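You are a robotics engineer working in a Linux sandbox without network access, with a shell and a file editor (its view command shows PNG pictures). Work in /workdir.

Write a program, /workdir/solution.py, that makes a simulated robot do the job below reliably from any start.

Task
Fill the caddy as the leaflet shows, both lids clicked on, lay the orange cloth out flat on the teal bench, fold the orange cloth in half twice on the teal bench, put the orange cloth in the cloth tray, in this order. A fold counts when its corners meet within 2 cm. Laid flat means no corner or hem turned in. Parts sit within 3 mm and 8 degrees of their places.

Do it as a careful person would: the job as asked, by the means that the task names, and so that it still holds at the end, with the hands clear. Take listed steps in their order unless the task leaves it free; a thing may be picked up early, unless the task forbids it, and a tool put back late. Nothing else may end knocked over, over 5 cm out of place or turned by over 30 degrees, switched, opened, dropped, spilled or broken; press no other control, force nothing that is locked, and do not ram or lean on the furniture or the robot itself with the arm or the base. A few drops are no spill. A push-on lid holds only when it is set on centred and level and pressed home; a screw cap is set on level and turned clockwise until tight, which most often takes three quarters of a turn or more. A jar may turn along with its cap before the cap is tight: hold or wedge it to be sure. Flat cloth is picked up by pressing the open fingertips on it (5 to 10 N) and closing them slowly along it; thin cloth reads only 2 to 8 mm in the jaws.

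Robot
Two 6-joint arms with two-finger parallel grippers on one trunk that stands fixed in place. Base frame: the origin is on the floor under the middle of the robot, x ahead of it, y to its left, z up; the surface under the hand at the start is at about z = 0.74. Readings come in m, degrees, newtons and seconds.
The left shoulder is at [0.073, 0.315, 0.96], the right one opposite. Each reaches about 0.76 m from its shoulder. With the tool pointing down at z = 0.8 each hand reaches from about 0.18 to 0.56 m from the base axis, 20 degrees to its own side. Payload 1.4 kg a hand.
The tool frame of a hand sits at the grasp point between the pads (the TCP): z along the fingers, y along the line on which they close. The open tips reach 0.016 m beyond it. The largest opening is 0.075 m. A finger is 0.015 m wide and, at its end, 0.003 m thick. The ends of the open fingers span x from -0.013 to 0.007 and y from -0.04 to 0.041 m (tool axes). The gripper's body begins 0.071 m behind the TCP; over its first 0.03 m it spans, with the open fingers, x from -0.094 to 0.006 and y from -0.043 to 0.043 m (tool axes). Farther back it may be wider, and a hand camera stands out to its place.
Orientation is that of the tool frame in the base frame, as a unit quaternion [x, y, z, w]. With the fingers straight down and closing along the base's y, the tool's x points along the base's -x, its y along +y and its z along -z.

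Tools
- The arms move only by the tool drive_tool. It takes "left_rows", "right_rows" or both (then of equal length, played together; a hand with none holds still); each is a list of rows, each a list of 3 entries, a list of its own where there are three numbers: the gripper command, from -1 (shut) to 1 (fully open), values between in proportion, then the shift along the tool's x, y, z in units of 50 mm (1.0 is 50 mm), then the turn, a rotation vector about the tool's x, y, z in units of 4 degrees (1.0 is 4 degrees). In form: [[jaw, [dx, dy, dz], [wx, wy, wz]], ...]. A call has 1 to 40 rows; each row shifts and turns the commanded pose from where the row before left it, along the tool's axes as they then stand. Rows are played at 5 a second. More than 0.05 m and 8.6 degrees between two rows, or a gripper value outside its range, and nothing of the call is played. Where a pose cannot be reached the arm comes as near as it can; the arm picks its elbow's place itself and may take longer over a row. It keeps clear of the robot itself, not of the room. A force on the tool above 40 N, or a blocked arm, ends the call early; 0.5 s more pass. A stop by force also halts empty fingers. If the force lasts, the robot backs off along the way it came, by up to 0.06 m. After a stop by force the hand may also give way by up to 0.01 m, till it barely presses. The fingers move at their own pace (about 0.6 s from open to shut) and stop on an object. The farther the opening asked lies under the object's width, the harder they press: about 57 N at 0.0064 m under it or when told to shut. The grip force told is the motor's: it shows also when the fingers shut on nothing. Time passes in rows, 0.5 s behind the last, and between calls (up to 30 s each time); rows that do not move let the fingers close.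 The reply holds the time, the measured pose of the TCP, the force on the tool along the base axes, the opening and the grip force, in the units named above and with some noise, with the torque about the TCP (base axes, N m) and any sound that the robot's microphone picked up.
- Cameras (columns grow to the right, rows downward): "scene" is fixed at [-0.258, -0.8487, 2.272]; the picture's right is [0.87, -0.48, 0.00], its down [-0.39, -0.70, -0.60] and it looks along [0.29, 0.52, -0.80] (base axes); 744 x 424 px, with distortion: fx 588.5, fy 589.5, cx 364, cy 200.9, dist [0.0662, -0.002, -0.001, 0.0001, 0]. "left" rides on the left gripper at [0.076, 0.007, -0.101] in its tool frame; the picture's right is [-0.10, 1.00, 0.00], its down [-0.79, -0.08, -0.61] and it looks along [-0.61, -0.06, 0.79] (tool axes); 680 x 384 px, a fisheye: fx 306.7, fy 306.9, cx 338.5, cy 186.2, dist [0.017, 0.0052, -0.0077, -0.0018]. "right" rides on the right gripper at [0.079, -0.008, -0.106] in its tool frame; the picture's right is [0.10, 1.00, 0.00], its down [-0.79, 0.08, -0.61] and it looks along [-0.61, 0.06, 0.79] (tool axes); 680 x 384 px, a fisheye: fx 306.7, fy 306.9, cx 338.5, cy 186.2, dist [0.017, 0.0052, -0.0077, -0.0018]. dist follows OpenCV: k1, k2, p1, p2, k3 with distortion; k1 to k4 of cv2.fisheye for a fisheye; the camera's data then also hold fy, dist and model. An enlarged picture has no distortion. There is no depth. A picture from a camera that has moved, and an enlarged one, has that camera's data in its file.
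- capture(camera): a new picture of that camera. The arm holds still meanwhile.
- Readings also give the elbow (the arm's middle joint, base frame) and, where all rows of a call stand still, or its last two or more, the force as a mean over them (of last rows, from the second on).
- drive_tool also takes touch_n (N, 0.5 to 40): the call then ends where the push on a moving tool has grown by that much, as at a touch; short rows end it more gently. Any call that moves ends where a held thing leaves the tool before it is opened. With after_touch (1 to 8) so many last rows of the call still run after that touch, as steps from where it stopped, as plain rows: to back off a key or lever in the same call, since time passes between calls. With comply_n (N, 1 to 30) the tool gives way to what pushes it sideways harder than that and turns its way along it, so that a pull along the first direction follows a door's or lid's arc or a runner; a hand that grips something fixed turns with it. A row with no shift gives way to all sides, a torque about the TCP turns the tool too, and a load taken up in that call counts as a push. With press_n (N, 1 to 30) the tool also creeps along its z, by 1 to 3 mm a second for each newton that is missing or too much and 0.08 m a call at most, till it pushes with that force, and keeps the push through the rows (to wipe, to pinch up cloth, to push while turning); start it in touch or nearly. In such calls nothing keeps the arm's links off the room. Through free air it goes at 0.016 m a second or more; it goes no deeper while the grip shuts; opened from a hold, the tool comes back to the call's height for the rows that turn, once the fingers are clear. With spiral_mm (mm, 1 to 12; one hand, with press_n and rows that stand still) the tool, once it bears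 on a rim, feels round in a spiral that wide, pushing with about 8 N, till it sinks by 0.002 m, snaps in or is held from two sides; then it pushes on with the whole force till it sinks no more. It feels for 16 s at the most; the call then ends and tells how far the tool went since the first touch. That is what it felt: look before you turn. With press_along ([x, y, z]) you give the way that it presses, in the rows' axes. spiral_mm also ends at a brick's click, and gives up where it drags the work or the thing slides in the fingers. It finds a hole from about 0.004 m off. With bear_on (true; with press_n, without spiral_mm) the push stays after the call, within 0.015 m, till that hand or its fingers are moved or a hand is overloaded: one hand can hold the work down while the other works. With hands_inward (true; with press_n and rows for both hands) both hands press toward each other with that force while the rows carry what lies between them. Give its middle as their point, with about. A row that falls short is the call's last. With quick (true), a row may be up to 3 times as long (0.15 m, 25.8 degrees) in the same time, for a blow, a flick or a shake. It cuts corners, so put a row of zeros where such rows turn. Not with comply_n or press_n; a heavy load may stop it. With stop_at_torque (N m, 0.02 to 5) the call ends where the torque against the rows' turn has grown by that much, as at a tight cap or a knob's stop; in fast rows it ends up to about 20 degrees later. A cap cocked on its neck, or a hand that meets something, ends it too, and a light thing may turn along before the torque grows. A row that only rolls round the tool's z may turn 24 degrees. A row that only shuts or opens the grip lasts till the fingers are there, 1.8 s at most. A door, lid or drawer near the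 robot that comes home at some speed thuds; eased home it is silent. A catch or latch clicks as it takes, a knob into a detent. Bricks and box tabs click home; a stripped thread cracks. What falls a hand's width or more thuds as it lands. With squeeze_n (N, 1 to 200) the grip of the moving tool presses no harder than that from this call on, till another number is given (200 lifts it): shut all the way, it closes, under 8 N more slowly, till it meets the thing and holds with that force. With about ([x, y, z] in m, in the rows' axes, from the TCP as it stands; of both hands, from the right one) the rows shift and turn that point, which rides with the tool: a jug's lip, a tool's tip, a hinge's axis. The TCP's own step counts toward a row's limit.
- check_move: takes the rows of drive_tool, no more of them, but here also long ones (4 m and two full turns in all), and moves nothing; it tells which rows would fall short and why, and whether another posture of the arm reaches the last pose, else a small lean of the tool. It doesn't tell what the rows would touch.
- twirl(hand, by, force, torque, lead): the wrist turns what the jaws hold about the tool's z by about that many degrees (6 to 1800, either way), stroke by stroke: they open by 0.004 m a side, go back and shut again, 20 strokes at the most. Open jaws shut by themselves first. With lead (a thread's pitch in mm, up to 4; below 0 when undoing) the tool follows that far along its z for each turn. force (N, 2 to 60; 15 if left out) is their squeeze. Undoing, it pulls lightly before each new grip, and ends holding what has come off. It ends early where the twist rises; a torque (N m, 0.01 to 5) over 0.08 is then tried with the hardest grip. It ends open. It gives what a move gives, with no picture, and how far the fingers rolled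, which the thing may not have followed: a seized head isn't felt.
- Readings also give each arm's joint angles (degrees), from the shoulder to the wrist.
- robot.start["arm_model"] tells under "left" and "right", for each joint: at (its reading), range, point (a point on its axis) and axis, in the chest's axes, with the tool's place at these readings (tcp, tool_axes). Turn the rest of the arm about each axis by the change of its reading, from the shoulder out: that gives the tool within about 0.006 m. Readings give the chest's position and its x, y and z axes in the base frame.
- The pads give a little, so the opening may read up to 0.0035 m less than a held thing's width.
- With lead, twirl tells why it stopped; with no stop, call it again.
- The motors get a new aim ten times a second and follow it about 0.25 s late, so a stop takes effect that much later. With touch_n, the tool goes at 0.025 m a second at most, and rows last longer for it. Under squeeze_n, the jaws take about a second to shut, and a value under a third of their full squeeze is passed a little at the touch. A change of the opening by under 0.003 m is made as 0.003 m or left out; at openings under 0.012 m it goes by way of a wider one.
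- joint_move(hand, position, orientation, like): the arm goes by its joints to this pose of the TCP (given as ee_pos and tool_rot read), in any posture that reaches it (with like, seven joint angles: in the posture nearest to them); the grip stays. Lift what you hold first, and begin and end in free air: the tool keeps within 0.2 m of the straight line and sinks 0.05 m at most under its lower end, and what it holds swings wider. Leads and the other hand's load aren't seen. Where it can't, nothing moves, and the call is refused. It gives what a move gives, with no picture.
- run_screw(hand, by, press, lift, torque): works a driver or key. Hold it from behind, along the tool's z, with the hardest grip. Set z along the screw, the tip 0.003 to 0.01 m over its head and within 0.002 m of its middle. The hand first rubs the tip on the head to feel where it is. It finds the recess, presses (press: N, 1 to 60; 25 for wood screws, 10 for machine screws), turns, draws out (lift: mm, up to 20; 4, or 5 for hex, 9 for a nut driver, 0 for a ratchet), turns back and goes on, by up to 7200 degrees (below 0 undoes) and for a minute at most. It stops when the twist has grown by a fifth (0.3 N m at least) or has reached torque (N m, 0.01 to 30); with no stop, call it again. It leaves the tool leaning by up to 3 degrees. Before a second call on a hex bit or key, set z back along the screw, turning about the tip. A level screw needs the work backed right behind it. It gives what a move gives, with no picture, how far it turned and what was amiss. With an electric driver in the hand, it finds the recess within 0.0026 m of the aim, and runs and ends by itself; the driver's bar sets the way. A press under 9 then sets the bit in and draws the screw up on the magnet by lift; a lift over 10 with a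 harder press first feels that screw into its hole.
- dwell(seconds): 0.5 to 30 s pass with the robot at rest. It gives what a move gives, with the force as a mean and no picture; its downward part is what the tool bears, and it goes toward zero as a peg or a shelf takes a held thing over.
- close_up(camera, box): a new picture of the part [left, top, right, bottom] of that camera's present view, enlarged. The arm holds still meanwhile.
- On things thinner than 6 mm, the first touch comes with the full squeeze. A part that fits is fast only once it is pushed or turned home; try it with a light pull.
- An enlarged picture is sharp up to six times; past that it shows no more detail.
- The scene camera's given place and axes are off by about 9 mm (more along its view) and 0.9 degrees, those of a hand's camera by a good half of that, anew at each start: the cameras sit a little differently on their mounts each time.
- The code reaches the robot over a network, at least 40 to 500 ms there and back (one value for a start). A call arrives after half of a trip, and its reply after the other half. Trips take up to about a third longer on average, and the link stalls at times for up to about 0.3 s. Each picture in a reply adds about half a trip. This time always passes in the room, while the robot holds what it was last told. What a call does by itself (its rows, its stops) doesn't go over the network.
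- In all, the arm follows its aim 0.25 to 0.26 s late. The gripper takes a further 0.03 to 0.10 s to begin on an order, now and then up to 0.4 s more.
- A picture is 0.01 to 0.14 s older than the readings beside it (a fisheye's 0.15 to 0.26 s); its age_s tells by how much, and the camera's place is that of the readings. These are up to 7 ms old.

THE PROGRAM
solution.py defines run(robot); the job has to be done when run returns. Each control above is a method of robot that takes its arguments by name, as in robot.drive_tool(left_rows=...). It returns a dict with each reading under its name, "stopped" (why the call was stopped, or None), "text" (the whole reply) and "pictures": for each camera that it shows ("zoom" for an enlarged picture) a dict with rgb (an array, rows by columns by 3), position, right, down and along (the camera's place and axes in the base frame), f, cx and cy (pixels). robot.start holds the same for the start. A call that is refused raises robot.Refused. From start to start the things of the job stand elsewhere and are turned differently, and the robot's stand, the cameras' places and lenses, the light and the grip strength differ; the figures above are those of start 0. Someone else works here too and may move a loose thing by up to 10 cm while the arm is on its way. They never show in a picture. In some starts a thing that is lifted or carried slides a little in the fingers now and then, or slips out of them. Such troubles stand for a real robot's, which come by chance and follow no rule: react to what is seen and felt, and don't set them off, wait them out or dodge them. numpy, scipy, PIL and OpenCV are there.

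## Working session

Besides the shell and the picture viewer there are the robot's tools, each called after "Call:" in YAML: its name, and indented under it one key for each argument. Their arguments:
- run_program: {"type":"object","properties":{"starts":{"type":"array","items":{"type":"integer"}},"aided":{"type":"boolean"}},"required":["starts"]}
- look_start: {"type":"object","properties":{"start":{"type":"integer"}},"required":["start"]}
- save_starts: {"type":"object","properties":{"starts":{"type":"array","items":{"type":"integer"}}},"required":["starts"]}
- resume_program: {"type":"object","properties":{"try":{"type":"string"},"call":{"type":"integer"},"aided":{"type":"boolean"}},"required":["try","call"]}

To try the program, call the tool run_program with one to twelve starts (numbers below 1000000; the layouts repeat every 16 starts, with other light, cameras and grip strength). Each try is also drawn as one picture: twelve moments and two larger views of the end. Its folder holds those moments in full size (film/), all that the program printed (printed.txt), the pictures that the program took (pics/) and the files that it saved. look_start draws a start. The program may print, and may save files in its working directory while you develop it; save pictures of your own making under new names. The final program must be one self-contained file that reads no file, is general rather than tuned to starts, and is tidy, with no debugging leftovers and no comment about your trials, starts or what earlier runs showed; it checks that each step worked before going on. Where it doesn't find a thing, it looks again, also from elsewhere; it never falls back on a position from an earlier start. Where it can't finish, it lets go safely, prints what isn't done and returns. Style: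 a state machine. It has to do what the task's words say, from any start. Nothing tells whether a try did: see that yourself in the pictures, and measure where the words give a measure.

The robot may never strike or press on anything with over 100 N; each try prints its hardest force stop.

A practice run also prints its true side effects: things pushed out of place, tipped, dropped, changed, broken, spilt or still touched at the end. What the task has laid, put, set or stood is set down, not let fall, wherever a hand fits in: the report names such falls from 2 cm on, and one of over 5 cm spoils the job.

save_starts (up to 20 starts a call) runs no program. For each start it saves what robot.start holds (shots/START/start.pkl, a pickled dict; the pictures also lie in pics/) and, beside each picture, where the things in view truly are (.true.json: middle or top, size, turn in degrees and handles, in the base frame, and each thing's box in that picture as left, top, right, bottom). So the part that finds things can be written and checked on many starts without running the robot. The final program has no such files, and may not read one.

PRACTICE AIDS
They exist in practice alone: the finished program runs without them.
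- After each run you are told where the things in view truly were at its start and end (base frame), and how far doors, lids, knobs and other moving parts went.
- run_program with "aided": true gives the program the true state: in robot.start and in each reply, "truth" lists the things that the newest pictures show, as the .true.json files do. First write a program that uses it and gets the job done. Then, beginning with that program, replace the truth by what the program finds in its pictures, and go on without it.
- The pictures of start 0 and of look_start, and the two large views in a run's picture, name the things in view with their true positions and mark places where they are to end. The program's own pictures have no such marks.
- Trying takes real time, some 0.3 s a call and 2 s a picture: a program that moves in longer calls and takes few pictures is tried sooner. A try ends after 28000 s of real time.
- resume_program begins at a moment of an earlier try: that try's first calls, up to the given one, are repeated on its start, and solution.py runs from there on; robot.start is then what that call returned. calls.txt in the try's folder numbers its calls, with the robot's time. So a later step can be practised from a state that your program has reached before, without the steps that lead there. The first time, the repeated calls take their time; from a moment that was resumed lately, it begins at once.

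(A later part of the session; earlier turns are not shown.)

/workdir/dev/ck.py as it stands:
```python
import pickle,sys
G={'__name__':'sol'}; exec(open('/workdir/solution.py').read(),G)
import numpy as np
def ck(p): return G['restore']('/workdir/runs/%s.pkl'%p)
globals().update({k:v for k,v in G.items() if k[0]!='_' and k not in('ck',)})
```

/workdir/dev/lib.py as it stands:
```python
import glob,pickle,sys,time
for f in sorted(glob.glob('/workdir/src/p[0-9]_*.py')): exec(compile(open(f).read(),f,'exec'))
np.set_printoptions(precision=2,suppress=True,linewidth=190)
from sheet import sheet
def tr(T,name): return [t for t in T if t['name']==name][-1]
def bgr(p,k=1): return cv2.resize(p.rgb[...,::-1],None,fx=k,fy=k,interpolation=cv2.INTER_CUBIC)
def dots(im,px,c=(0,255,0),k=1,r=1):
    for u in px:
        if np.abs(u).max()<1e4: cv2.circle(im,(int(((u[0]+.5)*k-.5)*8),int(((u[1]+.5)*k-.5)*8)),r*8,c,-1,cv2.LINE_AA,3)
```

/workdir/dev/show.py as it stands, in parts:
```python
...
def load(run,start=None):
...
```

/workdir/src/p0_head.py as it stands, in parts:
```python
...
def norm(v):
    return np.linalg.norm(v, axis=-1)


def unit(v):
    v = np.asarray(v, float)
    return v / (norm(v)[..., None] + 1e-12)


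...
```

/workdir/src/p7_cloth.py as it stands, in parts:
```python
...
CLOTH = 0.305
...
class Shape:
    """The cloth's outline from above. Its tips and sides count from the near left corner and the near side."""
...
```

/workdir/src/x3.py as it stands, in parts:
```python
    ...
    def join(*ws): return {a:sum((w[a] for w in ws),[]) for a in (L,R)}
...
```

View /workdir/v/a.png

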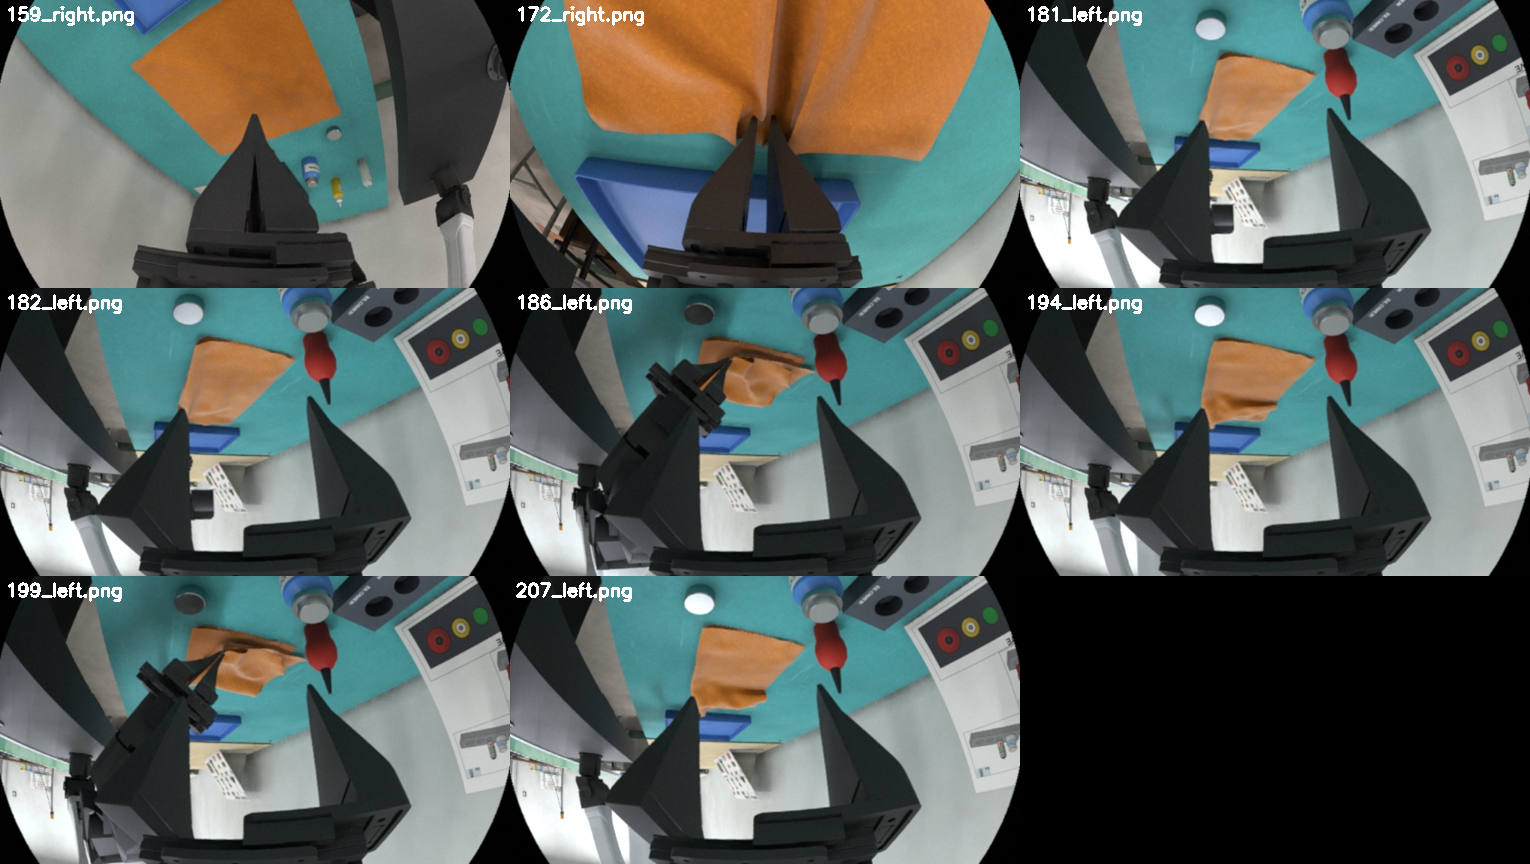

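```bash
cd /workdir/runs; for d in 07[5-9]_* 08*_* 09[0-6]_*; do echo "$d: $(grep -i 'max\|EXC' $d/say.txt | grep -v '^flat\|see cloth' | cut -c1-130 | tail -3 | tr '\n' '|')"; done; which gcc g++ cc clang tcc; python3 -c "import numba" ; python3 -c "import mujoco"; pip list 2>/dev/null | head -30
```

```text
075_start0: EXC Trouble('the left hand cannot reach [0.526 0.056 0.805]') [('work', 2010), ('<lambda>', 2007), ('scoop', 1995), ('down', 1992)|
076_start0: EXC Trouble('the left hand cannot reach [0.52  0.069 0.806]') [('work', 2010), ('<lambda>', 2008), ('natural', 1999), ('down', 199|
077_start0: EXC Trouble('a move was stopped: stopped in row 5 (left hand): the arm was blocked (arm near the other arm); the commanded pose is|
078_start0: 
079_start0: hung 158 max 54 [[11, 25, 45], [-11, 18, 50], [-17, -20, 50], [17, -22, 46]] top 204|laid 160 max 47 [[5, 22, 2], [4, 17, 1], [-12, -15, 1], [3, -25, 7]] top 32|free 169 max 46 [[5, 22, 2], [4, 17, 1], [-12, -15, 1], [4, -24, 7]] top 30|
080_start0: EXC Trouble('stopped time_s: 328.3\nleft_ee_pos: [0.4032, 0.0513, 0.7941]\nleft_tool_rot: [-0.202, 0.979, -0.036, -0.019]\nleft_fo|
081_start0: hung 166 max 137 [[68, -4, 1], [-67, -5, 3], [-68, 11, 1], [67, -1, 1]] top 185|laid 169 max 120 [[58, -2, 1], [-54, -11, 1], [-61, 14, 1], [57, -1, 3]] top 40|free 178 max 120 [[58, -3, 1], [-55, -11, 2], [-61, 14, 1], [58, -1, 2]] top 41|
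082_start0: hung 167 max 185 [[47, -72, 1], [-52, -60, 2], [-34, 67, 80], [39, 66, 102]] top 207|laid 170 max 185 [[46, -89, 5], [21, -63, 1], [-39, 71, 1], [-28, 80, 1]] top 46|free 179 max 185 [[46, -89, 4], [20, -63, 1], [-39, 71, 1], [-27, 81, 1]] top 45|
083_start0: hung 169 max 146 [[53, -43, 1], [-28, -52, 11], [-37, 43, 79], [13, 51, 94]] top 215|laid 172 max 119 [[33, -20, 1], [12, -56, 2], [-43, 50, 1], [-3, 25, 1]] top 35|free 181 max 119 [[33, -20, 1], [12, -56, 2], [-43, 50, 1], [-3, 25, 1]] top 39|
084_start0: EXC Trouble('the cloth was not found') [('work', 2068), ('zfold', 2050), ('_s', 1984), ('spot_corner', 1697), ('_outline', 1683)]|
085_start0: EXC Trouble('the cloth is not in the fingers') [('work', 2024), ('zfold', 2011), ('swing', 1760), ('check_hold', 1742)]|
086_start0: free 180 max 98 [[-45, -15, 1], [-4, -13, 15], [13, -9, 35], [37, 38, 12]] top 36|
087_start0: hung 156 max 48 [[10, 21, 46], [-10, 15, 51], [-17, -18, 53], [18, -18, 49]] top 208|laid 159 max 45 [[1, 22, 3], [3, 15, 1], [-7, -22, 1], [4, -14, 7]] top 37|free 168 max 45 [[1, 22, 4], [2, 14, 1], [-8, -22, 1], [4, -14, 7]] top 27|
088_start0: hung 173 max 45 [[12, 19, 46], [-15, 6, 50], [-16, -15, 48], [19, -10, 48]] top 203|laid 176 max 40 [[4, 21, 1], [0, 7, 1], [-10, -17, 1], [6, -11, 7]] top 33|free 185 max 40 [[3, 21, 1], [0, 7, 1], [-10, -17, 1], [7, -11, 6]] top 25|
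089_start0: 
090_start0: hung 179 max 167 [[38, -26, 1], [-10, -83, 8], [-24, 67, 78], [-4, 42, 59]] top 218|laid 182 max 203 [[20, -16, 1], [6, -117, 1], [-21, 84, 1], [-6, 49, 5]] top 45|free 191 max 203 [[21, -15, 1], [6, -117, 1], [-21, 84, 1], [-6, 49, 5]] top 36|
091_start0: hung 173 max 66 [[19, 14, 66], [-18, -11, 84], [-25, 8, 114], [24, -11, 93]] top 254|laid 176 max 73 [[24, 27, 1], [-4, -39, 14], [-30, 3, 1], [10, 9, 5]] top 81|free 185 max 74 [[23, 27, 1], [-4, -41, 14], [-30, 2, 2], [11, 12, 3]] top 52|
092_start0: free 193 max 43 [[1, 21, 3], [1, 13, 1], [-7, -21, 1], [4, -12, 7]] top 27|
093_start0: free 165 max 75 [[27, -17, 3], [-39, 15, 10], [-17, 20, 8], [28, -18, 1]] top 19|
094_start0: free 158 max 17 [[3, 1, 1], [-6, -1, 12], [-1, 1, 17], [6, 0, 1]] top 17|
095_start0: free 158 max 21 [[0, 7, 2], [-1, -9, 14], [0, -5, 18], [0, 7, 1]] top 18|
096_start0: free 158 max 21 [[-4, 2, 1], [-10, 3, 13], [10, 0, 9], [5, -4, 1]] top 34|which: no gcc in (/usr/local/sbin:/usr/local/bin:/usr/sbin:/usr/bin:/sbin:/bin)
which: no g++ in (/usr/local/sbin:/usr/local/bin:/usr/sbin:/usr/bin:/sbin:/bin)
which: no cc in (/usr/local/sbin:/usr/local/bin:/usr/sbin:/usr/bin:/sbin:/bin)
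which: no clang in (/usr/local/sbin:/usr/local/bin:/usr/sbin:/usr/bin:/sbin:/bin)
which: no tcc in (/usr/local/sbin:/usr/local/bin:/usr/sbin:/usr/bin:/sbin:/bin)
Traceback (most recent call last):
  File "<string>", line 1, in <module>
    import numba
ModuleNotFoundError: No module named 'numba'
```

```bash
cd /workdir/runs; for r in 079 087 088 092 094 096; do echo "== $r"; grep -v "^checkpoint" ${r}_start0/say.txt | cut -c1-190 | tail -12; done; sed -n '/^def fold2/,$p' 088_start0/solution.py | cut -c1-330 | head -40
```

```text
== 079
edge [411, 57, 740] [476, -88, 740] true mid [157, -154, -156, 154]
gap 12
pinched 155 w [19, 15] L [-1, -9] R [2, 14]
  pair gap 11
hung 158 max 54 [[11, 25, 45], [-11, 18, 50], [-17, -20, 50], [17, -22, 46]] top 204
  pair gap 18
laid 160 max 47 [[5, 22, 2], [4, 17, 1], [-12, -15, 1], [3, -25, 7]] top 32
fold2 169 open 0.29 top 30 A0.29 U0.724 len [170, 162, 170, 148] span [114, 113, 121, 111] gaps [42, 46]
free 169 max 46 [[5, 22, 2], [4, 17, 1], [-12, -15, 1], [4, -24, 7]] top 30
== 087
start w158 145 [[157, -4, 1], [-154, -6, 10], [-156, -29, 9], [154, -24, 5]]
  pinch 153 l -66/24/-0 w2.0 [-2, -2, 0] r 114/24/-0 w2.0 [-1, 0, -2]
 L [-3, -9] R [-1, 3]
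 pinched 153 [[137, 3, 1], [-137, -11, 10], [-138, -41, 11], [141, -30, 5]]
hung 156 max 48 [[10, 21, 46], [-10, 15, 51], [-17, -18, 53], [18, -18, 49]] top 208
laid 159 max 45 [[1, 22, 3], [3, 15, 1], [-7, -22, 1], [4, -14, 7]] top 37
  drop 159 l -78/24/0 w2.0 [320, 39, 754] r 102/23/0 w2.0 [351, -109, 756]
fold2 168 open 0.28 top 27 A0.27 U0.739 len [167, 147, 172, 153] span [116, 102, 112, 108] gaps [38, 45]
free 168 max 45 [[1, 22, 4], [2, 14, 1], [-8, -22, 1], [4, -14, 7]] top 27
== 088
start w158 145 [[157, -4, 1], [-154, -6, 10], [-156, -29, 9], [154, -24, 5]]
  pinch 152 l -66/29/-0 w2.2 [1, -2, 0]
 shoved [1, 17]
 shoved 159 [[134, 13, 1], [-134, 3, 10], [-144, -22, 9], [146, -15, 4]]
  pinch 170 r 114/32/-1 w1.7 [3, 2, -1] held -66/29/-0
 L [0, -12] R [3, 4]
 pinched 170 [[137, 6, 1], [-135, -3, 10], [-143, -31, 10], [147, -27, 5]]
hung 173 max 45 [[12, 19, 46], [-15, 6, 50], [-16, -15, 48], [19, -10, 48]] top 203
laid 176 max 40 [[4, 21, 1], [0, 7, 1], [-10, -17, 1], [6, -11, 7]] top 33
  drop 176 l -78/29/0 w2.0 [321, 39, 754] r 102/32/-1 w1.7 [351, -94, 758]
fold2 185 open 0.29 top 25 A0.28 U0.730 len [165, 155, 178, 151] span [112, 109, 115, 111] gaps [33, 40]
free 185 max 40 [[3, 21, 1], [0, 7, 1], [-10, -17, 1], [7, -11, 6]] top 25
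== 092
start 168 [[72, 0, 4], [74, -7, 1], [67, -45, 1], [79, -35, 7]]
 pushed [-4, 10, 1] -81/-5/-1 179 [[72, 0, 4], [74, -7, 1], [67, -45, 1], [79, -35, 7]]
 pushed [-4, -2, 1] -80/-5/-1 182 [[72, -3, 4], [73, -9, 1], [67, -45, 1], [79, -36, 7]]
 pushed [-4, -15, 1] -82/-5/-1 185 [[68, -12, 8], [70, -18, 1], [66, -49, 1], [75, -38, 15]]
fold2 193 open 0.28 top 27 A0.27 U0.744 len [167, 150, 162, 154] span [113, 100, 112, 107] gaps [35, 43]
free 193 max 43 [[1, 21, 3], [1, 13, 1], [-7, -21, 1], [4, -12, 7]] top 27
== 094
  pinch 133 l -89/0/0 w2.2 [2, -1, -1] r -89/-0/0 w2.2 [2, -1, -2]
  drop 136 l -84/-7/34 w2.2 [323, 144, 750]
strip 139 [[136, 156, 2], [131, -155, 2], [136, -155, 1], [138, 156, 1]]
  fan way 60 more 15 turned 11.4 seen [35, -72] true [[2, -1, 2], [56, -90, 8], [62, -90, 11], [5, -1, 1]] 59/21/-35
  fan way 71 more -5 turned 19.4 seen [47, -48] true [[2, -1, 2], [44, -51, 8], [49, -49, 11], [5, -1, 1]] 71/11/-35
  fan way 91 more -5 turned 19.4 seen [47, -48] true [[2, 0, 1], [-7, -2, 12], [-3, 0, 16], [5, -1, 1]] 84/1/-35
  drop 149 r 84/1/-35 w2.2 [321, 148, 762]
fold2 158 open 0.26 top 17 A0.26 U0.754 len [155, 157, 151, 154] span [108, 106, 112, 107] gaps [16, 17]
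free 158 max 17 [[3, 1, 1], [-6, -1, 12], [-1, 1, 17], [6, 0, 1]] top 17
== 096
  pinch 133 l -90/-0/1 w1.9 [3, -1, 0] r -89/0/1 w1.9 [4, -1, -2]
  drop 136 l -85/-7/34 w1.9 [322, 144, 750]
strip 139 [[139, 157, 4], [127, -154, 2], [132, -156, 1], [141, 157, 1]]
  fan way 60 more 15 turned 11.3 seen [35, -73] true [[0, 0, 4], [42, -82, 10], [58, -93, 7], [2, 0, 1]] 59/32/0
  fan way 71 more -5 turned 16.0 seen [41, -39] true [[0, 0, 3], [29, -33, 10], [46, -41, 5], [2, 1, 1]] 70/37/-0
  fan way 87 more -5 turned 16.0 seen [41, -39] true [[-7, 6, 1], [-12, 7, 13], [7, 4, 9], [2, 1, 1]] 87/32/-0
  drop 149 r 87/32/-0 w1.9 [329, 146, 763]
fold2 158 open 0.26 top 34 A0.25 U0.755 len [150, 158, 155, 152] span [102, 107, 112, 106] gaps [20, 21]
free 158 max 21 [[-4, 2, 1], [-10, 3, 13], [10, 0, 9], [5, -4, 1]] top 34
def fold2(m,C,s,shove,inside):
    L,R=C.both; side=int(np.argmax(s.middles@towards(m.way+90))); a,b=s.corners[side],s.corners[(side+1)%4]; out=cross(unit(b-a),UP); way=heading(out)-90; along=towards(way); F=np.array([along,out]).T
    mid=(s.middles[(side+1)%4]+s.middles[(side+3)%4])/2; near=s.outline[np.abs((s.outline-mid)@along)<.02]; depth=(near-mid)@out
    edge,crease=mid+out*depth[depth>0].mean(),mid+out*depth[depth<0].mean(); rel(m,'start w%d'%(norm(edge-crease)*1e3),edge,way)
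    L.strictness=R.strictness=8
    st=C.approach({L:(edge-out*.008,way-90),R:(crease+out*(.01+shove),way+90)},.05)
    if shove:
        C.pinch({L:st[L]}); r=st[R]._replace(tip=crease+out*.01+UP*.001); C.touch_down({R:r},2.5)
        m.sweep({R:[r._replace(tip=r.tip+out*shove)]},.006,press=2.5,rest=1); say(' shoved',mm((R.stance.tip-r.tip)@F)); C.rise([R],.03); rel(m,' shoved',edge,way); crease=crease+out*shove/2
        m.sweep({R:[r._replace(tip=crease+out*inside+UP*.03)]},.008); closeup(m,R,crease,160); C.pinch({R:r._replace(tip=crease+out*inside+UP*.001)})
    else: C.pinch({L:st[L],R:st[R]._replace(tip=crease+out*inside+UP*.001)})
    say(' L',mm((L.stance.tip-edge)@F),'R',mm((R.stance.tip-crease)@F)); rel(m,' pinched',edge,way)
    middle,hd,ln=C.line(); centre=vec(.41,middle[1],BENCH_Z); w2=way*.5; leans=[a.stance.lean for a in C.both]; att=lambda w,t:[[w-90,leans[0],t],[w+90,leans[1],-t]]; ln+=.003
    C.swing([(middle+UP*.06,hd,att(hd-90,0)),(middle+UP*.19,hd,att(hd-90,12))],ln,.012); closeup(m,L,L.stance.tip-UP*.03,150); gaps(m,'hung',way)
    C.swing([(centre+towards(w2)*(back-CLOTH/4)+UP*h,w2+90,att(w2,t)) for back,h,t in ((.2,.18,10),(.18,.145,10),(.13,.11,10),(.035,.03,5),(0,.015,0))],ln,.012); m.look(L); gaps(m,'laid',w2)
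    C.release(C.both); m.way=w2; L.strictness=R.strictness=1; return centre
def work(robot):
    m=begin(robot); C=Cloth(m); k=nth(87)
    if 'FAKE' in globals(): m.maps={}; m.way=28.; rect(m,vec(.43,-.01,.74),.152,.076,28); m.strip=seen(m,C,C.site,'x'); m.truth={'orange cloth':{'own_corners':m.model,'top_z':0},'cleaning caddy':{'centre':[0,0]},'cloth tray':{'centre':[0,0]}}
    c=fold2(m,C,m.strip,*[(0,.003),(.024,.003)][k])
    rect(m,c,.076,.076,m.way); m.packet=seen(m,C,c,'fold2'); gaps(m,'free',m.way); checkpoint(m,tag='packet')
RESUME='078_start0/ck145'
```

```bash
cd /workdir/runs; for r in 078 081 082 083 085 093; do echo "== $r"; grep -v "^checkpoint" ${r}_start0/say.txt | cut -c1-170 | tail -9; done; sed -n '/^def fold2/,$p' 083_start0/solution.py | cut -c1-300 | head -24
```

```text
== 078
flat 124 open 0.9900 top 0.7480 [[598, 173, 741], [597, -143, 741], [281, -134, 747], [282, 170, 741]]
  pinch 134 l 91/0 w1.9 [-1, 0, 1] r 91/0 w1.9 [-1, 1, -1]
  drop 136 l 4/35 w1.9 [585, -14, 750] r 28/1 w1.9 [342, -141, 751]
fold1 145 open 0.53 top 15 A0.54 U0.546 len [172, 323, 147, 303] span [168, 183, 172, 171] gaps [20, 23]
strip 145 open 0.5300 top 0.7550 [[556, 117, 741], [273, -11, 750], [281, -33, 749], [562, 98, 745]]
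[[269, -7, 740], [339, -164, 740], [622, -8, 740], [545, 117, 740]]
== 081
 outer [7, -50, 16] plan -33 roll 8.2 w 0
pinched 160 w [0, 19] L [5, -48, 16] R [7, 15, 1]
  pair gap -2
  pair gap 15
hung 166 max 137 [[68, -4, 1], [-67, -5, 3], [-68, 11, 1], [67, -1, 1]] top 185
  pair gap 26
laid 169 max 120 [[58, -2, 1], [-54, -11, 1], [-61, 14, 1], [57, -1, 3]] top 40
fold2 178 open 0.21 top 41 A0.20 U0.808 len [151, 159, 120, 127] span [92, 88, 97, 78] gaps [120, 120]
free 178 max 120 [[58, -3, 1], [-55, -11, 2], [-61, 14, 1], [58, -1, 2]] top 41
== 082
 outer [1, -30, 1] plan -31 roll 5.0 w 2
pinched 161 w [17, 19] L [1, -31, 1] R [5, 7, 0]
  pair gap 7
  pair gap 8
hung 167 max 185 [[47, -72, 1], [-52, -60, 2], [-34, 67, 80], [39, 66, 102]] top 207
  pair gap 7
laid 170 max 185 [[46, -89, 5], [21, -63, 1], [-39, 71, 1], [-28, 80, 1]] top 46
fold2 179 open 0.31 top 45 A0.30 U0.708 len [137, 229, 284, 107] span [121, 94, 135, 120] gaps [181, 185]
free 179 max 185 [[46, -89, 4], [20, -63, 1], [-39, 71, 1], [-27, 81, 1]] top 45
== 083
 outer [0, -33, 1] plan -33 roll 4.0 w 2
pinched 163 w [17, 19] L [0, -32, 2] R [2, 6, 0]
  pair gap 5
  pair gap 4
hung 169 max 146 [[53, -43, 1], [-28, -52, 11], [-37, 43, 79], [13, 51, 94]] top 215
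  pair gap 1
laid 172 max 119 [[33, -20, 1], [12, -56, 2], [-43, 50, 1], [-3, 25, 1]] top 35
fold2 181 open 0.29 top 39 A0.30 U0.714 len [183, 144, 152, 244] span [112, 95, 112, 108] gaps [103, 119]
free 181 max 119 [[33, -20, 1], [12, -56, 2], [-43, 50, 1], [-3, 25, 1]] top 39
== 085
  pinch 154 r 37/4 w2.0 [-4, 7, -1]
  corner 158 off [-10, -33, 0] true [[-6, 3, 10], [6, 13, 8]]
  pinch 167 l -41/25 w2.0 [-9, -16, 1] held 113/44
EXC Trouble('the cloth is not in the fingers') [('work', 2024), ('zfold', 2011), ('swing', 1760), ('check_hold', 1742)]
== 093
fan 50 146 [[141, 155, 3], [119, -155, 1], [117, -160, 1], [138, 157, 1]]
fan 90 148 [[141, 155, 3], [157, -111, 7], [162, -124, 10], [138, 157, 1]]
fan 135 150 [[141, 155, 4], [196, 31, 8], [206, 23, 9], [138, 157, 1]]
fan 180 152 [[136, 159, 1], [117, 164, 12], [132, 165, 10], [138, 157, 1]]
fan 195 154 [[136, 158, 3], [69, 191, 7], [84, 195, 4], [138, 157, 1]]
fan 180 156 [[137, 158, 3], [71, 190, 10], [93, 195, 8], [138, 157, 1]]
  drop 156 r 91/44/-0 w1.9 [334, 146, 764]
fold2 165 open 0.29 top 19 A0.29 U0.723 len [152, 177, 177, 164] span [114, 107, 114, 103] gaps [74, 75]
free 165 max 75 [[27, -17, 3], [-39, 15, 10], [-17, 20, 8], [28, -18, 1]] top 19
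def fold2(m,C,s,op,roll,outside,more,force,inside,lay):
    L,R=C.both; side=int(np.argmax(s.middles@towards(m.way+90))); a,b=s.corners[side],s.corners[(side+1)%4]; out=cross(unit(b-a),UP); way=heading(out)-90; along=towards(way); F=np.array([along,out,UP]).T
    mid=(s.middles[(side+1)%4]+s.middles[(side+3)%4])/2; near=s.outline[np.abs((s.outline-mid)@along)<.02]; depth=(near-mid)@out
    edge,crease=mid+out*depth[depth>0].mean(),mid+out*depth[depth<0].mean(); say('edge',mm(edge),mm(crease),'true',mm((corners(m)-edge)@F))
    rot=turn(cross(UP,out)*np.radians(roll))@pointing(way); at=lambda o,j:Pose(edge+out*o-rot@vec(0,j/2,TIP),rot)
    goals={R:tipped(crease+out*inside+UP*.001,way+90,40),L:at(outside,op)}
    say('gap',mm(apart(L.balls(at(outside-op-more,0)),R.balls(goals[R]))))
    up=lambda h:{a:shifted(g,UP*h) for a,g in goals.items()}
    m.travel(up(.05),.86,jaws=.05,rest=1); m.grip([L],op); m.straight(up(.014),.012,rest=1); m.settle(up(.014),.0012,3); m.straight(goals,.004); m.push({L:-force*UP})
    say(' down',mm((to_world(L.pose,vec(0,op/2,TIP))-edge)@F),'roll %.1f'%np.degrees(np.arcsin(-L.pose.R[2,1])))
    ts=np.linspace(0,1,14)[1:]; tr=(op+more)*ts; js=np.minimum(op,op+more-tr)
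    for i,j in ((0,6),(6,13)):
        plough(m,{L:([at(outside-t,j_) for t,j_ in zip(tr[i:j],js[i:j])],js[i:j],-force*UP-out*force*.5)},0); say(' outer',mm((to_world(L.pose,vec(0,L.width/2,TIP))-edge)@F),'plan',mm(outside-tr[j-1]),'roll %.1f'%np.degrees(np.arcsin(-L.pose.R[2,1])),'w',mm(L.width))
        if i==0: closeup(m,L,L.stance.tip,130)
    m.grip([L],0.,2); m.push({R:-6*UP})
    for _ in range(3):
        if m.grip([R],0.,int(R.jaw/.005)+2) and m.grip([R],0.,2): break
        m.push({R:-6*UP})
    say('pinched',m.calls,'w',mm([L.width*10,R.width*10]),'L',mm((L.stance.tip-edge)@F),'R',mm((R.stance.tip-crease)@F))
    middle,hd,ln=C.line(); centre=vec(.41,middle[1],BENCH_Z); hd2=90+m.way*.5; fw=towards(hd2-90)
    pair(m,C,[(middle+UP*.04,hd,0)],.008,.125-ln); closeup(m,L,L.stance.tip-UP*.01,130)
    pair(m,C,[(middle+UP*.19,hd,-12)],.012); closeup(m,L,L.stance.tip-UP*.05,150); gaps(m,'hung',way)
    pair(m,C,[(centre+fw*(back-CLOTH/4)+UP*h,hd2,t) for back,h,t in lay],.012); m.look(L); gaps(m,'laid',hd2-90)
    m.grip(C.both,.03,4); m.straight({a:shifted(a.pose,UP*.07) for a in C.both},.01); m.way=hd2-90; return centre
```

```bash
cd /workdir/runs; for d in 097* 098* 099* 100*; do n=$(grep -c "  far" $d/say.txt); [ $n -gt 0 ] && { echo "== $d"; grep "peek pinched\|  far\|see packet\|strip\|flip" $d/say.txt | sed 's/held.*cam \[[^]]*\]//; s/A0.*open/ /' | cut -c1-150 | head -6; }; done 2>/dev/null | head -120
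```

```text
== 097_start1
  far 129 held [-1, -142, 14] -91/0/0 seen [140, 152] [[139, 152, 3], [134, -152, 1], [132, -160, 1], [141, 154, 1]]
  far 133 held [66, 119, 24] 61/16/-35 seen [193, 72] [[138, 152, 3], [190, 62, 6], [194, 68, 9], [141, 154, 1]]
  far 135 held [32, 149, 23] 77/1/-35 seen [165, 128] [[137, 154, 2], [163, 122, 9], [166, 128, 12], [141, 154, 1]]
see packet 146   0.27 top 21 MAX 20 xy 17 [[-4, 7, 2], [1, -10, 13], [3, -4, 17], [0, 7, 1]]
== 097_start13
  far 363 held [-3, -141, 11] -90/-3/1 seen [139, 148] [[141, 150, 5], [131, -161, 11], [130, -165, 1], [139, 148, 4]]
  far 367 held [66, 120, 25] 61/21/-36 seen [185, 87] [[140, 150, 5], [192, 82, 1], [195, 82, 1], [139, 148, 4]]
  far 369 held [49, 151, 30] 71/14/-36 seen [173, 136] [[138, 153, 1], [178, 133, 1], [182, 135, 1], [139, 149, 1]]
see packet 380   0.27 top 17 MAX 18 xy 18 [[-5, -5, 1], [3, 7, 1], [6, 7, 1], [-4, -8, 1]]
== 097_start3
  far 241 held [-1, -139, 10] -90/0/-0 seen [160, 151] [[122, 151, 1], [158, 153, 5], [144, -154, 18], [116, -155, 1]]
  far 245 held [66, 115, 25] 61/24/-35 seen [201, 57] [[122, 151, 1], [158, 153, 5], [207, 57, 1], [167, 56, 11]]
  far 247 held [42, 146, 24] 74/16/-35 seen [188, 120] [[122, 151, 1], [157, 154, 5], [194, 119, 1], [154, 111, 10]]
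see packet 258   0.29 top 17 MAX 45 xy 45 [[-22, 0, 1], [14, 4, 3], [23, 6, 1], [-14, -10, 11]]
  far 526 held [-1, -142, 13] -91/-0/1 seen [139, 147] [[131, -160, 5], [139, 149, 6], [132, 152, 9], [107, -135, 1]]
  far 530 held [67, 116, 24] 60/25/-35 seen [185, 91] [[192, 90, 1], [137, 152, 8], [132, 153, 9], [155, 56, 19]]
== 097_start5
  far 193 held [0, -141, 12] -90/-0/0 seen [134, 161] [[136, 163, 1], [152, -146, 8], [115, -169, 2], [123, 132, 1]]
  far 197 held [65, 119, 27] 61/25/-35 seen [174, 91] [[136, 163, 1], [186, 55, 14], [181, 88, 1], [123, 132, 1]]
  far 445 held [-1, -143, 11] -90/-0/-0 seen [139, 159] [[139, 161, 1], [153, -149, 7], [118, -169, 4], [124, 132, 0]]
  far 449 held [66, 120, 28] 61/25/-35 seen [190, 64] [[139, 161, 1], [199, 59, 1], [180, 95, 1], [124, 132, 0]]
  far 451 held [32, 151, 26] 78/13/-36 seen [171, 130] [[136, 166, 1], [178, 127, 1], [150, 156, 2], [124, 133, 0]]
see packet 462   0.28 top 30 MAX 47 xy 47 [[6, 6, 1], [16, 2, 1], [-16, 19, 1], [-6, -27, 0]]
== 097_start6
  far 181 held [1, -141, 17] -91/-4/1 seen [119, 147] [[132, 149, 32], [154, -147, 1], [113, -171, 1], [135, 143, 10]]
  far 185 held [67, 120, 24] 61/17/-35 seen [177, 92] [[133, 149, 32], [187, 39, 17], [184, 87, 1], [135, 143, 10]]
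== 097_start8
  far 119 held [1, -143, 13] -90/-0/1 seen [137, 162] [[138, 164, 1], [150, -145, 1], [110, -169, 9], [133, 144, 1]]
  far 123 held [67, 116, 24] 61/13/-35 seen [191, 58] [[138, 164, 1], [195, 52, 11], [181, 87, 1], [133, 144, 1]]
  far 125 held [28, 151, 22] 80/0/-35 seen [164, 128] [[138, 164, 1], [169, 125, 11], [143, 146, 1], [133, 144, 1]]
see packet 136   0.27 top 25 MAX 34 xy 32 [[4, 9, 1], [12, -6, 12], [-16, 10, 1], [0, -12, 1]]
== 097_start9
  far 682 held [0, -141, 15] -78/-9/1 seen [139, 154] [[124, 161, 3], [116, -125, 1], [131, -158, 6], [141, 155, 7]]
  far 686 held [63, 117, 20] 68/32/-35 seen [175, 93] [[125, 160, 2], [155, 34, 14], [188, 92, 1], [141, 153, 6]]
== 099_start1
  peek pinched 215 [440, -244, 739] [[577, -257, 1], [302, -258, 1], [299, 59, 4], [578, 58, 4]]
  far 226  [[192, 57, 4], [188, 50, 6], [137, 159, 1], [142, 154, 6]]
  far 228  [[166, 118, 3], [163, 114, 5], [137, 159, 1], [131, 163, 4]]
  far 230  [[150, 145, 5], [147, 144, 7], [137, 159, 1], [130, 165, 3]]
  far 232  [[151, 154, 4], [148, 153, 5], [137, 159, 1], [130, 165, 2]]
  far 234  [[144, 156, 6], [140, 154, 7], [137, 159, 1], [128, 165, 2]]
== 099_start10
  peek pinched 187 [433, -246, 738] [[295, 47, 1], [566, 45, 1], [573, -268, 1], [294, -268, 4]]
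  far 198  [[132, 152, 9], [133, 150, 8], [195, 62, 5], [193, 57, 5]]
  far 200  [[132, 152, 8], [133, 150, 7], [163, 118, 5], [162, 113, 6]]
  far 202  [[132, 152, 7], [133, 152, 7], [145, 136, 8], [145, 133, 8]]
  far 204  [[131, 153, 7], [133, 152, 7], [142, 139, 8], [141, 136, 8]]
== 099_start13
  peek pinched 121 [438, -113, 738] [[560, 197, 1], [571, -117, 8], [297, -135, 1], [284, 179, 1]]
  far 132  [[141, 155, 9], [192, 78, 1], [194, 82, 1], [136, 151, 8]]
  far 134  [[140, 157, 2], [172, 121, 1], [173, 124, 1], [137, 152, 1]]
  far 136  [[135, 159, 1], [150, 144, 1], [150, 148, 2], [137, 152, 1]]
  far 138  [[134, 160, 1], [143, 148, 1], [143, 150, 3], [138, 152, 1]]
see packet 148   0.27 top 17 MAX 14 xy 14 [[-6, 8, 1], [3, -5, 1], [3, -3, 3], [-2, -1, 1]]
== 099_start5
  peek pinched 192 [430, -136, 740] [[560, -157, 1], [304, -154, 10], [298, 155, 9], [574, 159, 2]]
  far 203  [[196, 76, 7], [178, 57, 12], [134, 142, 1], [138, 152, 3]]
  far 205  [[166, 121, 7], [147, 106, 12], [133, 142, 1], [137, 153, 2]]
  far 207  [[145, 136, 16], [126, 123, 15], [134, 142, 1], [136, 153, 2]]
  far 209  [[134, 151, 15], [115, 137, 18], [134, 142, 1], [136, 154, 2]]
  far 211  [[138, 159, 10], [118, 144, 19], [134, 142, 1], [137, 155, 1]]
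== 099_start6
  peek pinched 248 [437, -140, 738] [[296, 155, 1], [574, 155, 1], [576, -155, 1], [344, -140, 1]]
  far 259  [[133, 152, 1], [135, 150, 16], [198, 89, 8], [156, 59, 5]]
  far 261  [[133, 152, 1], [134, 150, 16], [170, 130, 7], [134, 92, 8]]
  far 263  [[133, 152, 1], [131, 149, 17], [148, 145, 12], [108, 104, 6]]
  far 265  [[133, 152, 1], [129, 150, 18], [138, 147, 16], [100, 109, 6]]
  far 267  [[133, 152, 1], [130, 150, 18], [138, 148, 22], [103, 114, 6]]
== 099_start8
  peek pinched 136 [430, -189, 737] [[294, 110, 1], [572, 105, 1], [577, -208, 1], [298, -205, 1]]
  far 147  [[137, 148, 1], [138, 152, 1], [204, 69, 8], [161, 59, 1]]
  far 149  [[137, 149, 1], [138, 152, 1], [168, 121, 5], [131, 95, 3]]
  far 151  [[137, 149, 1], [138, 152, 1], [146, 143, 9], [114, 113, 3]]
  far 153  [[137, 149, 1], [138, 152, 1], [138, 153, 10], [108, 121, 3]]
  far 155  [[137, 148, 1], [139, 152, 1], [141, 160, 10], [110, 130, 3]]
== 100_start8
  peek pinched 135 [435, -189, 737] [[294, 111, 1], [571, 104, 1], [575, -207, 1], [294, -204, 1]]
  flip 151 [0, -124, 61] [[139, 155, 4], [140, 146, 2], [115, -165, 1], [112, -161, 1]]
  flip 153 [48, -105, 72] [[139, 155, 4], [140, 146, 2], [116, -164, 5], [113, -160, 6]]
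  flip 155 [92, -79, 64] [[139, 155, 4], [140, 146, 2], [116, -164, 5], [114, -160, 5]]
  flip 157 [120, -44, 51] [[139, 155, 4], [140, 146, 2], [140, -146, 11], [122, -148, 15]]
  flip 159 [131, 0, 42] [[139, 155, 4], [140, 146, 2], [167, -116, 1], [137, -127, 6]]
```

```bash
cd /workdir/runs; for d in 099_start13 100_start8 097_start1 097_start13; do echo "== $d"; sed -n '/see packet/,$p' $d/say.txt | cut -c1-230 | head -12; done; grep -n "def plough" -A12 083_start0/solution.py | cut -c1-250; cat ../dev/fv2.py
```

```text
== 099_start13
see packet 148 A0.26 U0.753 at [397, 86] len [148, 158, 153, 161] span [106, 104, 112, 102] open 0.27 top 17 MAX 14 xy 14 [[-6, 8, 1], [3, -5, 1], [3, -3, 3], [-2, -1, 1]]
checkpoint 148 stow_cloth t=0
  peek down 157 [397, 19, 740] [[469, 164, 1], [478, 152, 1], [478, 154, 3], [473, 156, 1]]
  pinch 159 r -3/-0/-0 w6.2 [403, 30, 743]
  peek pinched 160 [403, 30, 743] [[471, 162, 2], [478, 146, 2], [479, 144, 4], [473, 156, 2]]
  drop 162 r 0/0/-0 w2.8 [345, -364, 756]
  peek laid 163 [345, -364, 756] [[395, -229, 10], [407, -250, 5], [412, -252, 5], [394, -230, 9]]
checkpoint 165 inspect_tray t=421
see tray 170 A0.26 U0.754 at [334, -314] len [150, 155, 145, 167] span [108, 109, 113, 104] open 0.26 top 31 MAX 28 xy 27 [[-7, 11, 10], [5, -9, 5], [10, -11, 5], [-8, 10, 9]]
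> finish 170 
== 100_start8
see packet 191 A0.26 U0.753 at [397, 32] len [155, 152, 150, 159] span [110, 107, 110, 108] open 0.27 top 17 MAX 16 xy 16 [[0, 4, 1], [-3, -2, 2], [2, 6, 4], [0, -10, 5]]
checkpoint 191 stow_cloth t=0
  peek down 200 [394, -36, 740] [[475, 109, 1], [472, 103, 2], [477, 111, 4], [475, 95, 5]]
  pinch 202 r -1/-1/-8 w2.1 [393, -31, 739]
  peek pinched 203 [393, -31, 739] [[475, 109, 1], [472, 103, 2], [475, 109, 3], [474, 89, 5]]
  drop 204 r -0/-1/-1 w2.0 [390, -417, 754]
  peek laid 205 [390, -417, 754] [[470, -257, 5], [467, -262, 6], [468, -259, 18], [468, -293, 8]]
checkpoint 207 inspect_tray t=518
see tray 212 A0.27 U0.742 at [392, -336] len [153, 154, 167, 158] span [112, 103, 115, 114] open 0.27 top 34 MAX 36 xy 36 [[2, 11, 5], [-2, 6, 6], [-1, 9, 17], [1, -25, 8]]
> finish 212 
== 097_start1
see packet 146 A0.26 U0.752 at [419, -17] len [156, 153, 151, 159] span [108, 108, 110, 104] open 0.27 top 21 MAX 20 xy 17 [[-4, 7, 2], [1, -10, 13], [3, -4, 17], [0, 7, 1]]
checkpoint 146 stow_cloth t=0
  pinch 156 r 0/-0/-2 w2.8 [419, -84, 741]
  drop 157 r 0/-0/-1 w2.8 [442, -464, 758]
checkpoint 159 inspect_tray t=357
see tray 164 A0.28 U0.729 at [447, -389] len [166, 157, 166, 160] span [115, 107, 119, 106] open 0.27 top 21 MAX 35 xy 34 [[-3, 14, 7], [-1, -17, 14], [4, -14, 16], [0, 17, 5]]
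> finish 164 
== 097_start13
see packet 380 A0.26 U0.746 at [404, 97] len [156, 158, 155, 161] span [101, 108, 113, 106] open 0.27 top 17 MAX 18 xy 18 [[-5, -5, 1], [3, 7, 1], [6, 7, 1], [-4, -8, 1]]
checkpoint 380 stow_cloth t=0
  pinch 390 r -2/-1/-1 w4.6 [407, 36, 740]
  drop 392 r 0/0/-1 w4.4 [343, -363, 756]
checkpoint 394 inspect_tray t=783
see tray 399 A0.26 U0.753 at [339, -293] len [150, 156, 150, 162] span [106, 104, 113, 106] open 0.26 top 21 MAX 10 xy 10 [[-4, -2, 6], [2, 2, 5], [6, 2, 7], [-3, -2, 5]]
> finish 399 
2021:def plough(m,plans,n):
2022-    """plans: arm -> (poses, jaws, force)"""
2023-    return m.play({a:[(a.chain.forward(q+a.effort(q,f)),j) for q,j in zip(a.commands([a.joints_for(p) for p in ps]),js)] for a,(ps,js,f) in plans.items()})
2024-def fold2(m,C,s,op,roll,outside,more,force,inside,lay):
2025-    L,R=C.both; side=int(np.argmax(s.middles@towards(m.way+90))); a,b=s.corners[side],s.corners[(side+1)%4]; out=cross(unit(b-a),UP); way=heading(out)-90; along=towards(way); F=np.array([along,out,UP]).T
2026-    mid=(s.middles[(side+1)%4]+s.middles[(side+3)%4])/2; near=s.outline[np.abs((s.outline-mid)@along)<.02]; depth=(near-mid)@out
2027-    edge,crease=mid+out*depth[depth>0].mean(),mid+out*depth[depth<0].mean(); say('edge',mm(edge),mm(crease),'true',mm((corners(m)-edge)@F))
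2028-    rot=turn(cross(UP,out)*np.radians(roll))@pointing(way); at=lambda o,j:Pose(edge+out*o-rot@vec(0,j/2,TIP),rot)
2029-    goals={R:tipped(crease+out*inside+UP*.001,way+90,40),L:at(outside,op)}
2030-    say('gap',mm(apart(L.balls(at(outside-op-more,0)),R.balls(goals[R]))))
2031-    up=lambda h:{a:shifted(g,UP*h) for a,g in goals.items()}
2032-    m.travel(up(.05),.86,jaws=.05,rest=1); m.grip([L],op); m.straight(up(.014),.012,rest=1); m.settle(up(.014),.0012,3); m.straight(goals,.004); m.push({L:-force*UP})
2033-    say(' down',mm((to_world(L.pose,vec(0,op/2,TIP))-edge)@F),'roll %.1f'%np.degrees(np.arcsin(-L.pose.R[2,1])))
"""fv2.py RUN px cols START:i,j,k ... : top views at the i-th see"""
from show import *
import sys,os
run=int(sys.argv[1]); W=int(sys.argv[2]); k=int(sys.argv[3]); ims=[]
for a in sys.argv[4:]:
    s,which=(a.split(':')+[''])[:2]; LOG,calls,P=load(run,s); E=[e for e in LOG if e[0]=='see']
    for j in (eval('['+which+']') if which else range(len(E))):
        if j>=len(E): continue
        e=E[j]; n=e[1]; c=(e[4].min(0)+e[4].max(0))/2; h=.19 if np.ptp(e[4],axis=0).max()>.24 else .13; pl=Plan(c-h,c+h,2*h/W); ps=[P[q] for q in range(n-4,n+1) if q in P and P[q].tool.p[2]>.88]
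        vs=[p.read(p.rgb,pl.pixels(p,.742)) for p in ps]; w=[p.read(p.clear,pl.pixels(p,.742))>.99 for p in ps]; im=vs[0]
        for i,v in zip(vs[1:],w[1:]): im=np.where(v[...,None],i,im)
        im=np.uint8(im)[...,::-1].copy()
        for i,q in enumerate(e[5]): u=pl.index(q); cv2.circle(im,(int(u[1]),int(u[0])),3,[(255,0,0),(0,255,0),(0,0,0),(255,255,255)][i],1)
        im=im[::-1,::-1][:W,:W].copy(); cv2.putText(im,f'{s}/{j} {n}',(3,12),0,.42,(0,255,255),1); ims.append(im)
    del LOG,calls,P
ims+=[ims[0]*0]*(-len(ims)%k); cv2.imwrite('/workdir/v/a.png',np.vstack([np.hstack(ims[i:i+k]) for i in range(0,len(ims),k)]))
```

```bash
cd /workdir/dev; cat tk.py tk2.py; python3 tk2.py 97 98 99 2>&1 | cut -c1-220 | head -60
```

```text
import pickle,glob,sys,os
from lib import *
D=[]
for run in sys.argv[1:]:
  for d in sorted(glob.glob(f'/workdir/runs/{run}_start*')):
    LOG=pickle.load(open(d+'/log.pkl','rb')); act=''; op=0
    for i,e in enumerate(LOG):
        if e[0]=='say' and e[1].startswith('checkpoint'): act=e[1].split()[2]
        if e[0]=='see' and e[2]=='cloth':
            t=LOG[i+1][1]; D.append(dict(run=d.split('/')[-1],n=e[1],act=act,outline=e[3],true=e[5],open=float(t.split('open ')[1].split()[0]),top=int(t.split('top ')[1].split()[0])))
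    del LOG
old=pickle.load(open('sees.pkl','rb')) if os.path.exists('sees.pkl') else []
pickle.dump([o for o in old if o['run'][:3] not in sys.argv[1:]]+D,open('sees.pkl','wb')); print(len(D))
from ck import *
D=pickle.load(open('sees.pkl','rb')); last=None
for d in D:
    s=Shape(d['outline'])
    if d['run'][:3] not in sys.argv[1:]: continue
    if d['run']!=last: print('\n'+d['run'][1:].replace('_start',':'),end=' '); last=d['run']
    if s.area<.93*CLOTH**2: print(d['act'][0],end=' '); continue
    t=d['true']; o=[np.argmin(norm((t-c)[:,:2])) for c in s.corners]; t=t[o]; u=unit(s.corners-s.centre)
    ins=(s.spans-dot(t-s.centre,u))*1e3
    print(d['act'][0]+('>' if s.centre[0]>.455 else '<')+','.join('%s'%('%d'%i if i>8 else '') for i in ins),end=' ')
```

```bash
cd /workdir/dev; cat > tk3.py <<'E'
from ck import *
D=pickle.load(open('sees.pkl','rb')); last=None
for d in D:
    if d['run'][:3] not in sys.argv[1:]: continue
    try: s=Shape(d['outline'])
    except Exception: continue
    if d['run']!=last: print('\n'+d['run'][1:].replace('_start',':'),end=' '); last=d['run']
    if s.area<.9*CLOTH**2: print(d['act'][0],end=' '); continue
    t=d['true']; o=[np.argmin(norm((t-c)[:,:2])) for c in s.corners]; t=t[o]; u=unit(s.corners-s.centre)
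    off=(s.corners-t)[:,:2]; off=off-np.median(off,0); ins=norm(off)*1e3
    print(d['act'][0]+('>' if s.centre[0]>.455 else '<')+','.join('%s'%('%d#%d'%(i,k) if i>12 else '') for i,k in zip(ins,o)),end=' ')
E
python3 tk3.py 097 098 099 | cut -c1-330
```

```text
97:1 c s d>,24#2,,20#0 d>,,,19#0 d<,,,15#0 
97:13 c s s d>,,, d<,,, d<,,, d<,,, d<,,, d<,,, d<,,, d<,,, d<,,, d<,,, d<,,, d<,,, d<,,, d<,,, d<,,, d<,,, d<,,, 
97:2 c s d>,17#2,, d<,19#2,, s s d<,18#2,, d>,24#2,, d<,13#2,, s s d>,25#2,, d>,15#2,, d<,24#2,, s d<13#3,20#2,,12#0 d>,25#2,12#1, d<,28#2,, d>,22#2,, d<,23#2,, s s d>,18#2,, d<,26#2,, s>,26#2,, d<,26#2,, d>,26#2,, d<,27#2,, s s d d<,27#2,, s d<,30#2,, d>,25#2,, d<,26#2,, 
97:3 c s d d s<,19#3,, d>,15#3,, d<,16#3,, s d<,30#3,, d>,23#3,,16#1 d<,,, f s s s s s s s<42#2,23#3,, d<21#2,26#3,, d>,27#3,, d<,25#3,, d>,24#3,, d<,23#3,, 
97:4 c s d>,26#2,13#1, d<,14#2,13#1, d<,15#2,16#1, d<,17#2,15#1, d<,17#2,17#1, d<,18#2,14#1, d<,20#2,14#1, d<,21#2,13#1,12#0 d<,22#2,14#1,12#0 d<,19#2,12#1, d<,21#2,12#1, d<,19#2,13#1, d<,20#2,12#1, d<,21#2,, d<,23#2,, d<,22#2,, d<,20#2,, s d<20#3,16#2,, d<15#3,18#2,, s s d>12#3,14#2,, d<,,, d<,,12#1, d<,12#2,, d<,14#2,13#1, d<,
97:5 c s d d s>,,, d<,,, d>,,, d<,,, f s s s s s s d<20#3,,, d<12#3,,, d>,,, d<,,, 
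97:6 c s d d>,25#2,, d<,23#2,, s>,12#2,, d<,,,26#0 d>,,,12#0 
97:7 c s s s s s s s s s s s s 
97:8 c s d>,,15#1, d<,,, 
97:9 c s d d d s d<12#3,25#2,, d>,,21#1, d<13#3,13#2,, s d>,20#2,, d>,24#2,, d<,17#2,, s>,19#2,, d<,18#2,, d>,15#2,, s d>,21#2,, d>,19#2,, d<,18#2,, s s s d d s d d s d d d<,,22#2, s<13#0,17#1,20#2, d>,24#1,, d<,23#1,, f s 
98:0 c s s>13#2,,25#0, d<,,, d>,,, d<,,, 
98:10 c s d d<12#3,,19#1, s>,,, d<,,, 
98:11 c s s d d>,,12#0,51#3 d<,,15#0,15#3 d>,,14#0,32#3 d<,,, 
98:12 c s d>,,,14#0 d<,25#2,, d>,,, d<,,, 
98:15 c s s s s<,38#3,22#2, d>,24#3,, d<,14#3,, 
98:2 c s s s d>,19#3,, d<,12#3,, 
98:4 c s s>,24#2,, s<,21#2,21#1, d>,,14#1, d<,,, 
98:6 c s s d>,17#1,,36#3 d<,,, 
98:7 c s s s s d>,13#3,, d<22#0,,, d>,,12#2, d<,,, 
98:9 c s s d d s s<,23#1,, d>,13#1,, d<,,, 
99:1 c s s s d d s>14#2,13#1,14#0,13#3 d<,,, d>,,, d<,,, 
99:10 c s s s s d<12#0,,, d>,,, d<,,,15#1 f s s s 
99:12 c s d<,,,22#0 s<12#3,,,24#0 s s<12#0,,,15#1 d>12#0,,12#2, d<,,13#2, d>,,, d<,,, s>,,30#2, d<,,, d>,,15#2, d<,,13#2, d>,,,12#1 
99:13 c s s<25#3,,, d>,,, d<,,, 
99:14 c s s s s<30#2,19#1,, d>12#2,,, d<43#2,,, s<19#2,,, s d>,,,12#3 d<34#2,,, s>,,,12#3 d<43#2,,, d>,,, 
99:3 c s s s s s s s d>,,, d<,13#0,, d>,,, d<,,, s d<,19#0,, 
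99:5 c s s s d d s>,,,27#3 d<,,, 
99:6 c s s s s s s d d s>13#0,,,15#1 d<12#0,,, 
99:7 c s s<15#0,33#3,23#2, d>15#0,36#3,33#2, d<12#0,41#3,26#2, d>24#0,36#3,13#2, d<12#0,36#3,, s>,37#3,19#2, d<20#0,34#3,, d>12#0,32#3,16#2, d<19#0,33#3,, d>,34#3,, d<15#0,33#3,, s<24#0,36#3,, s>18#0,32#3,13#2, 
99:8 c s s s d<,,, i s s s 
```

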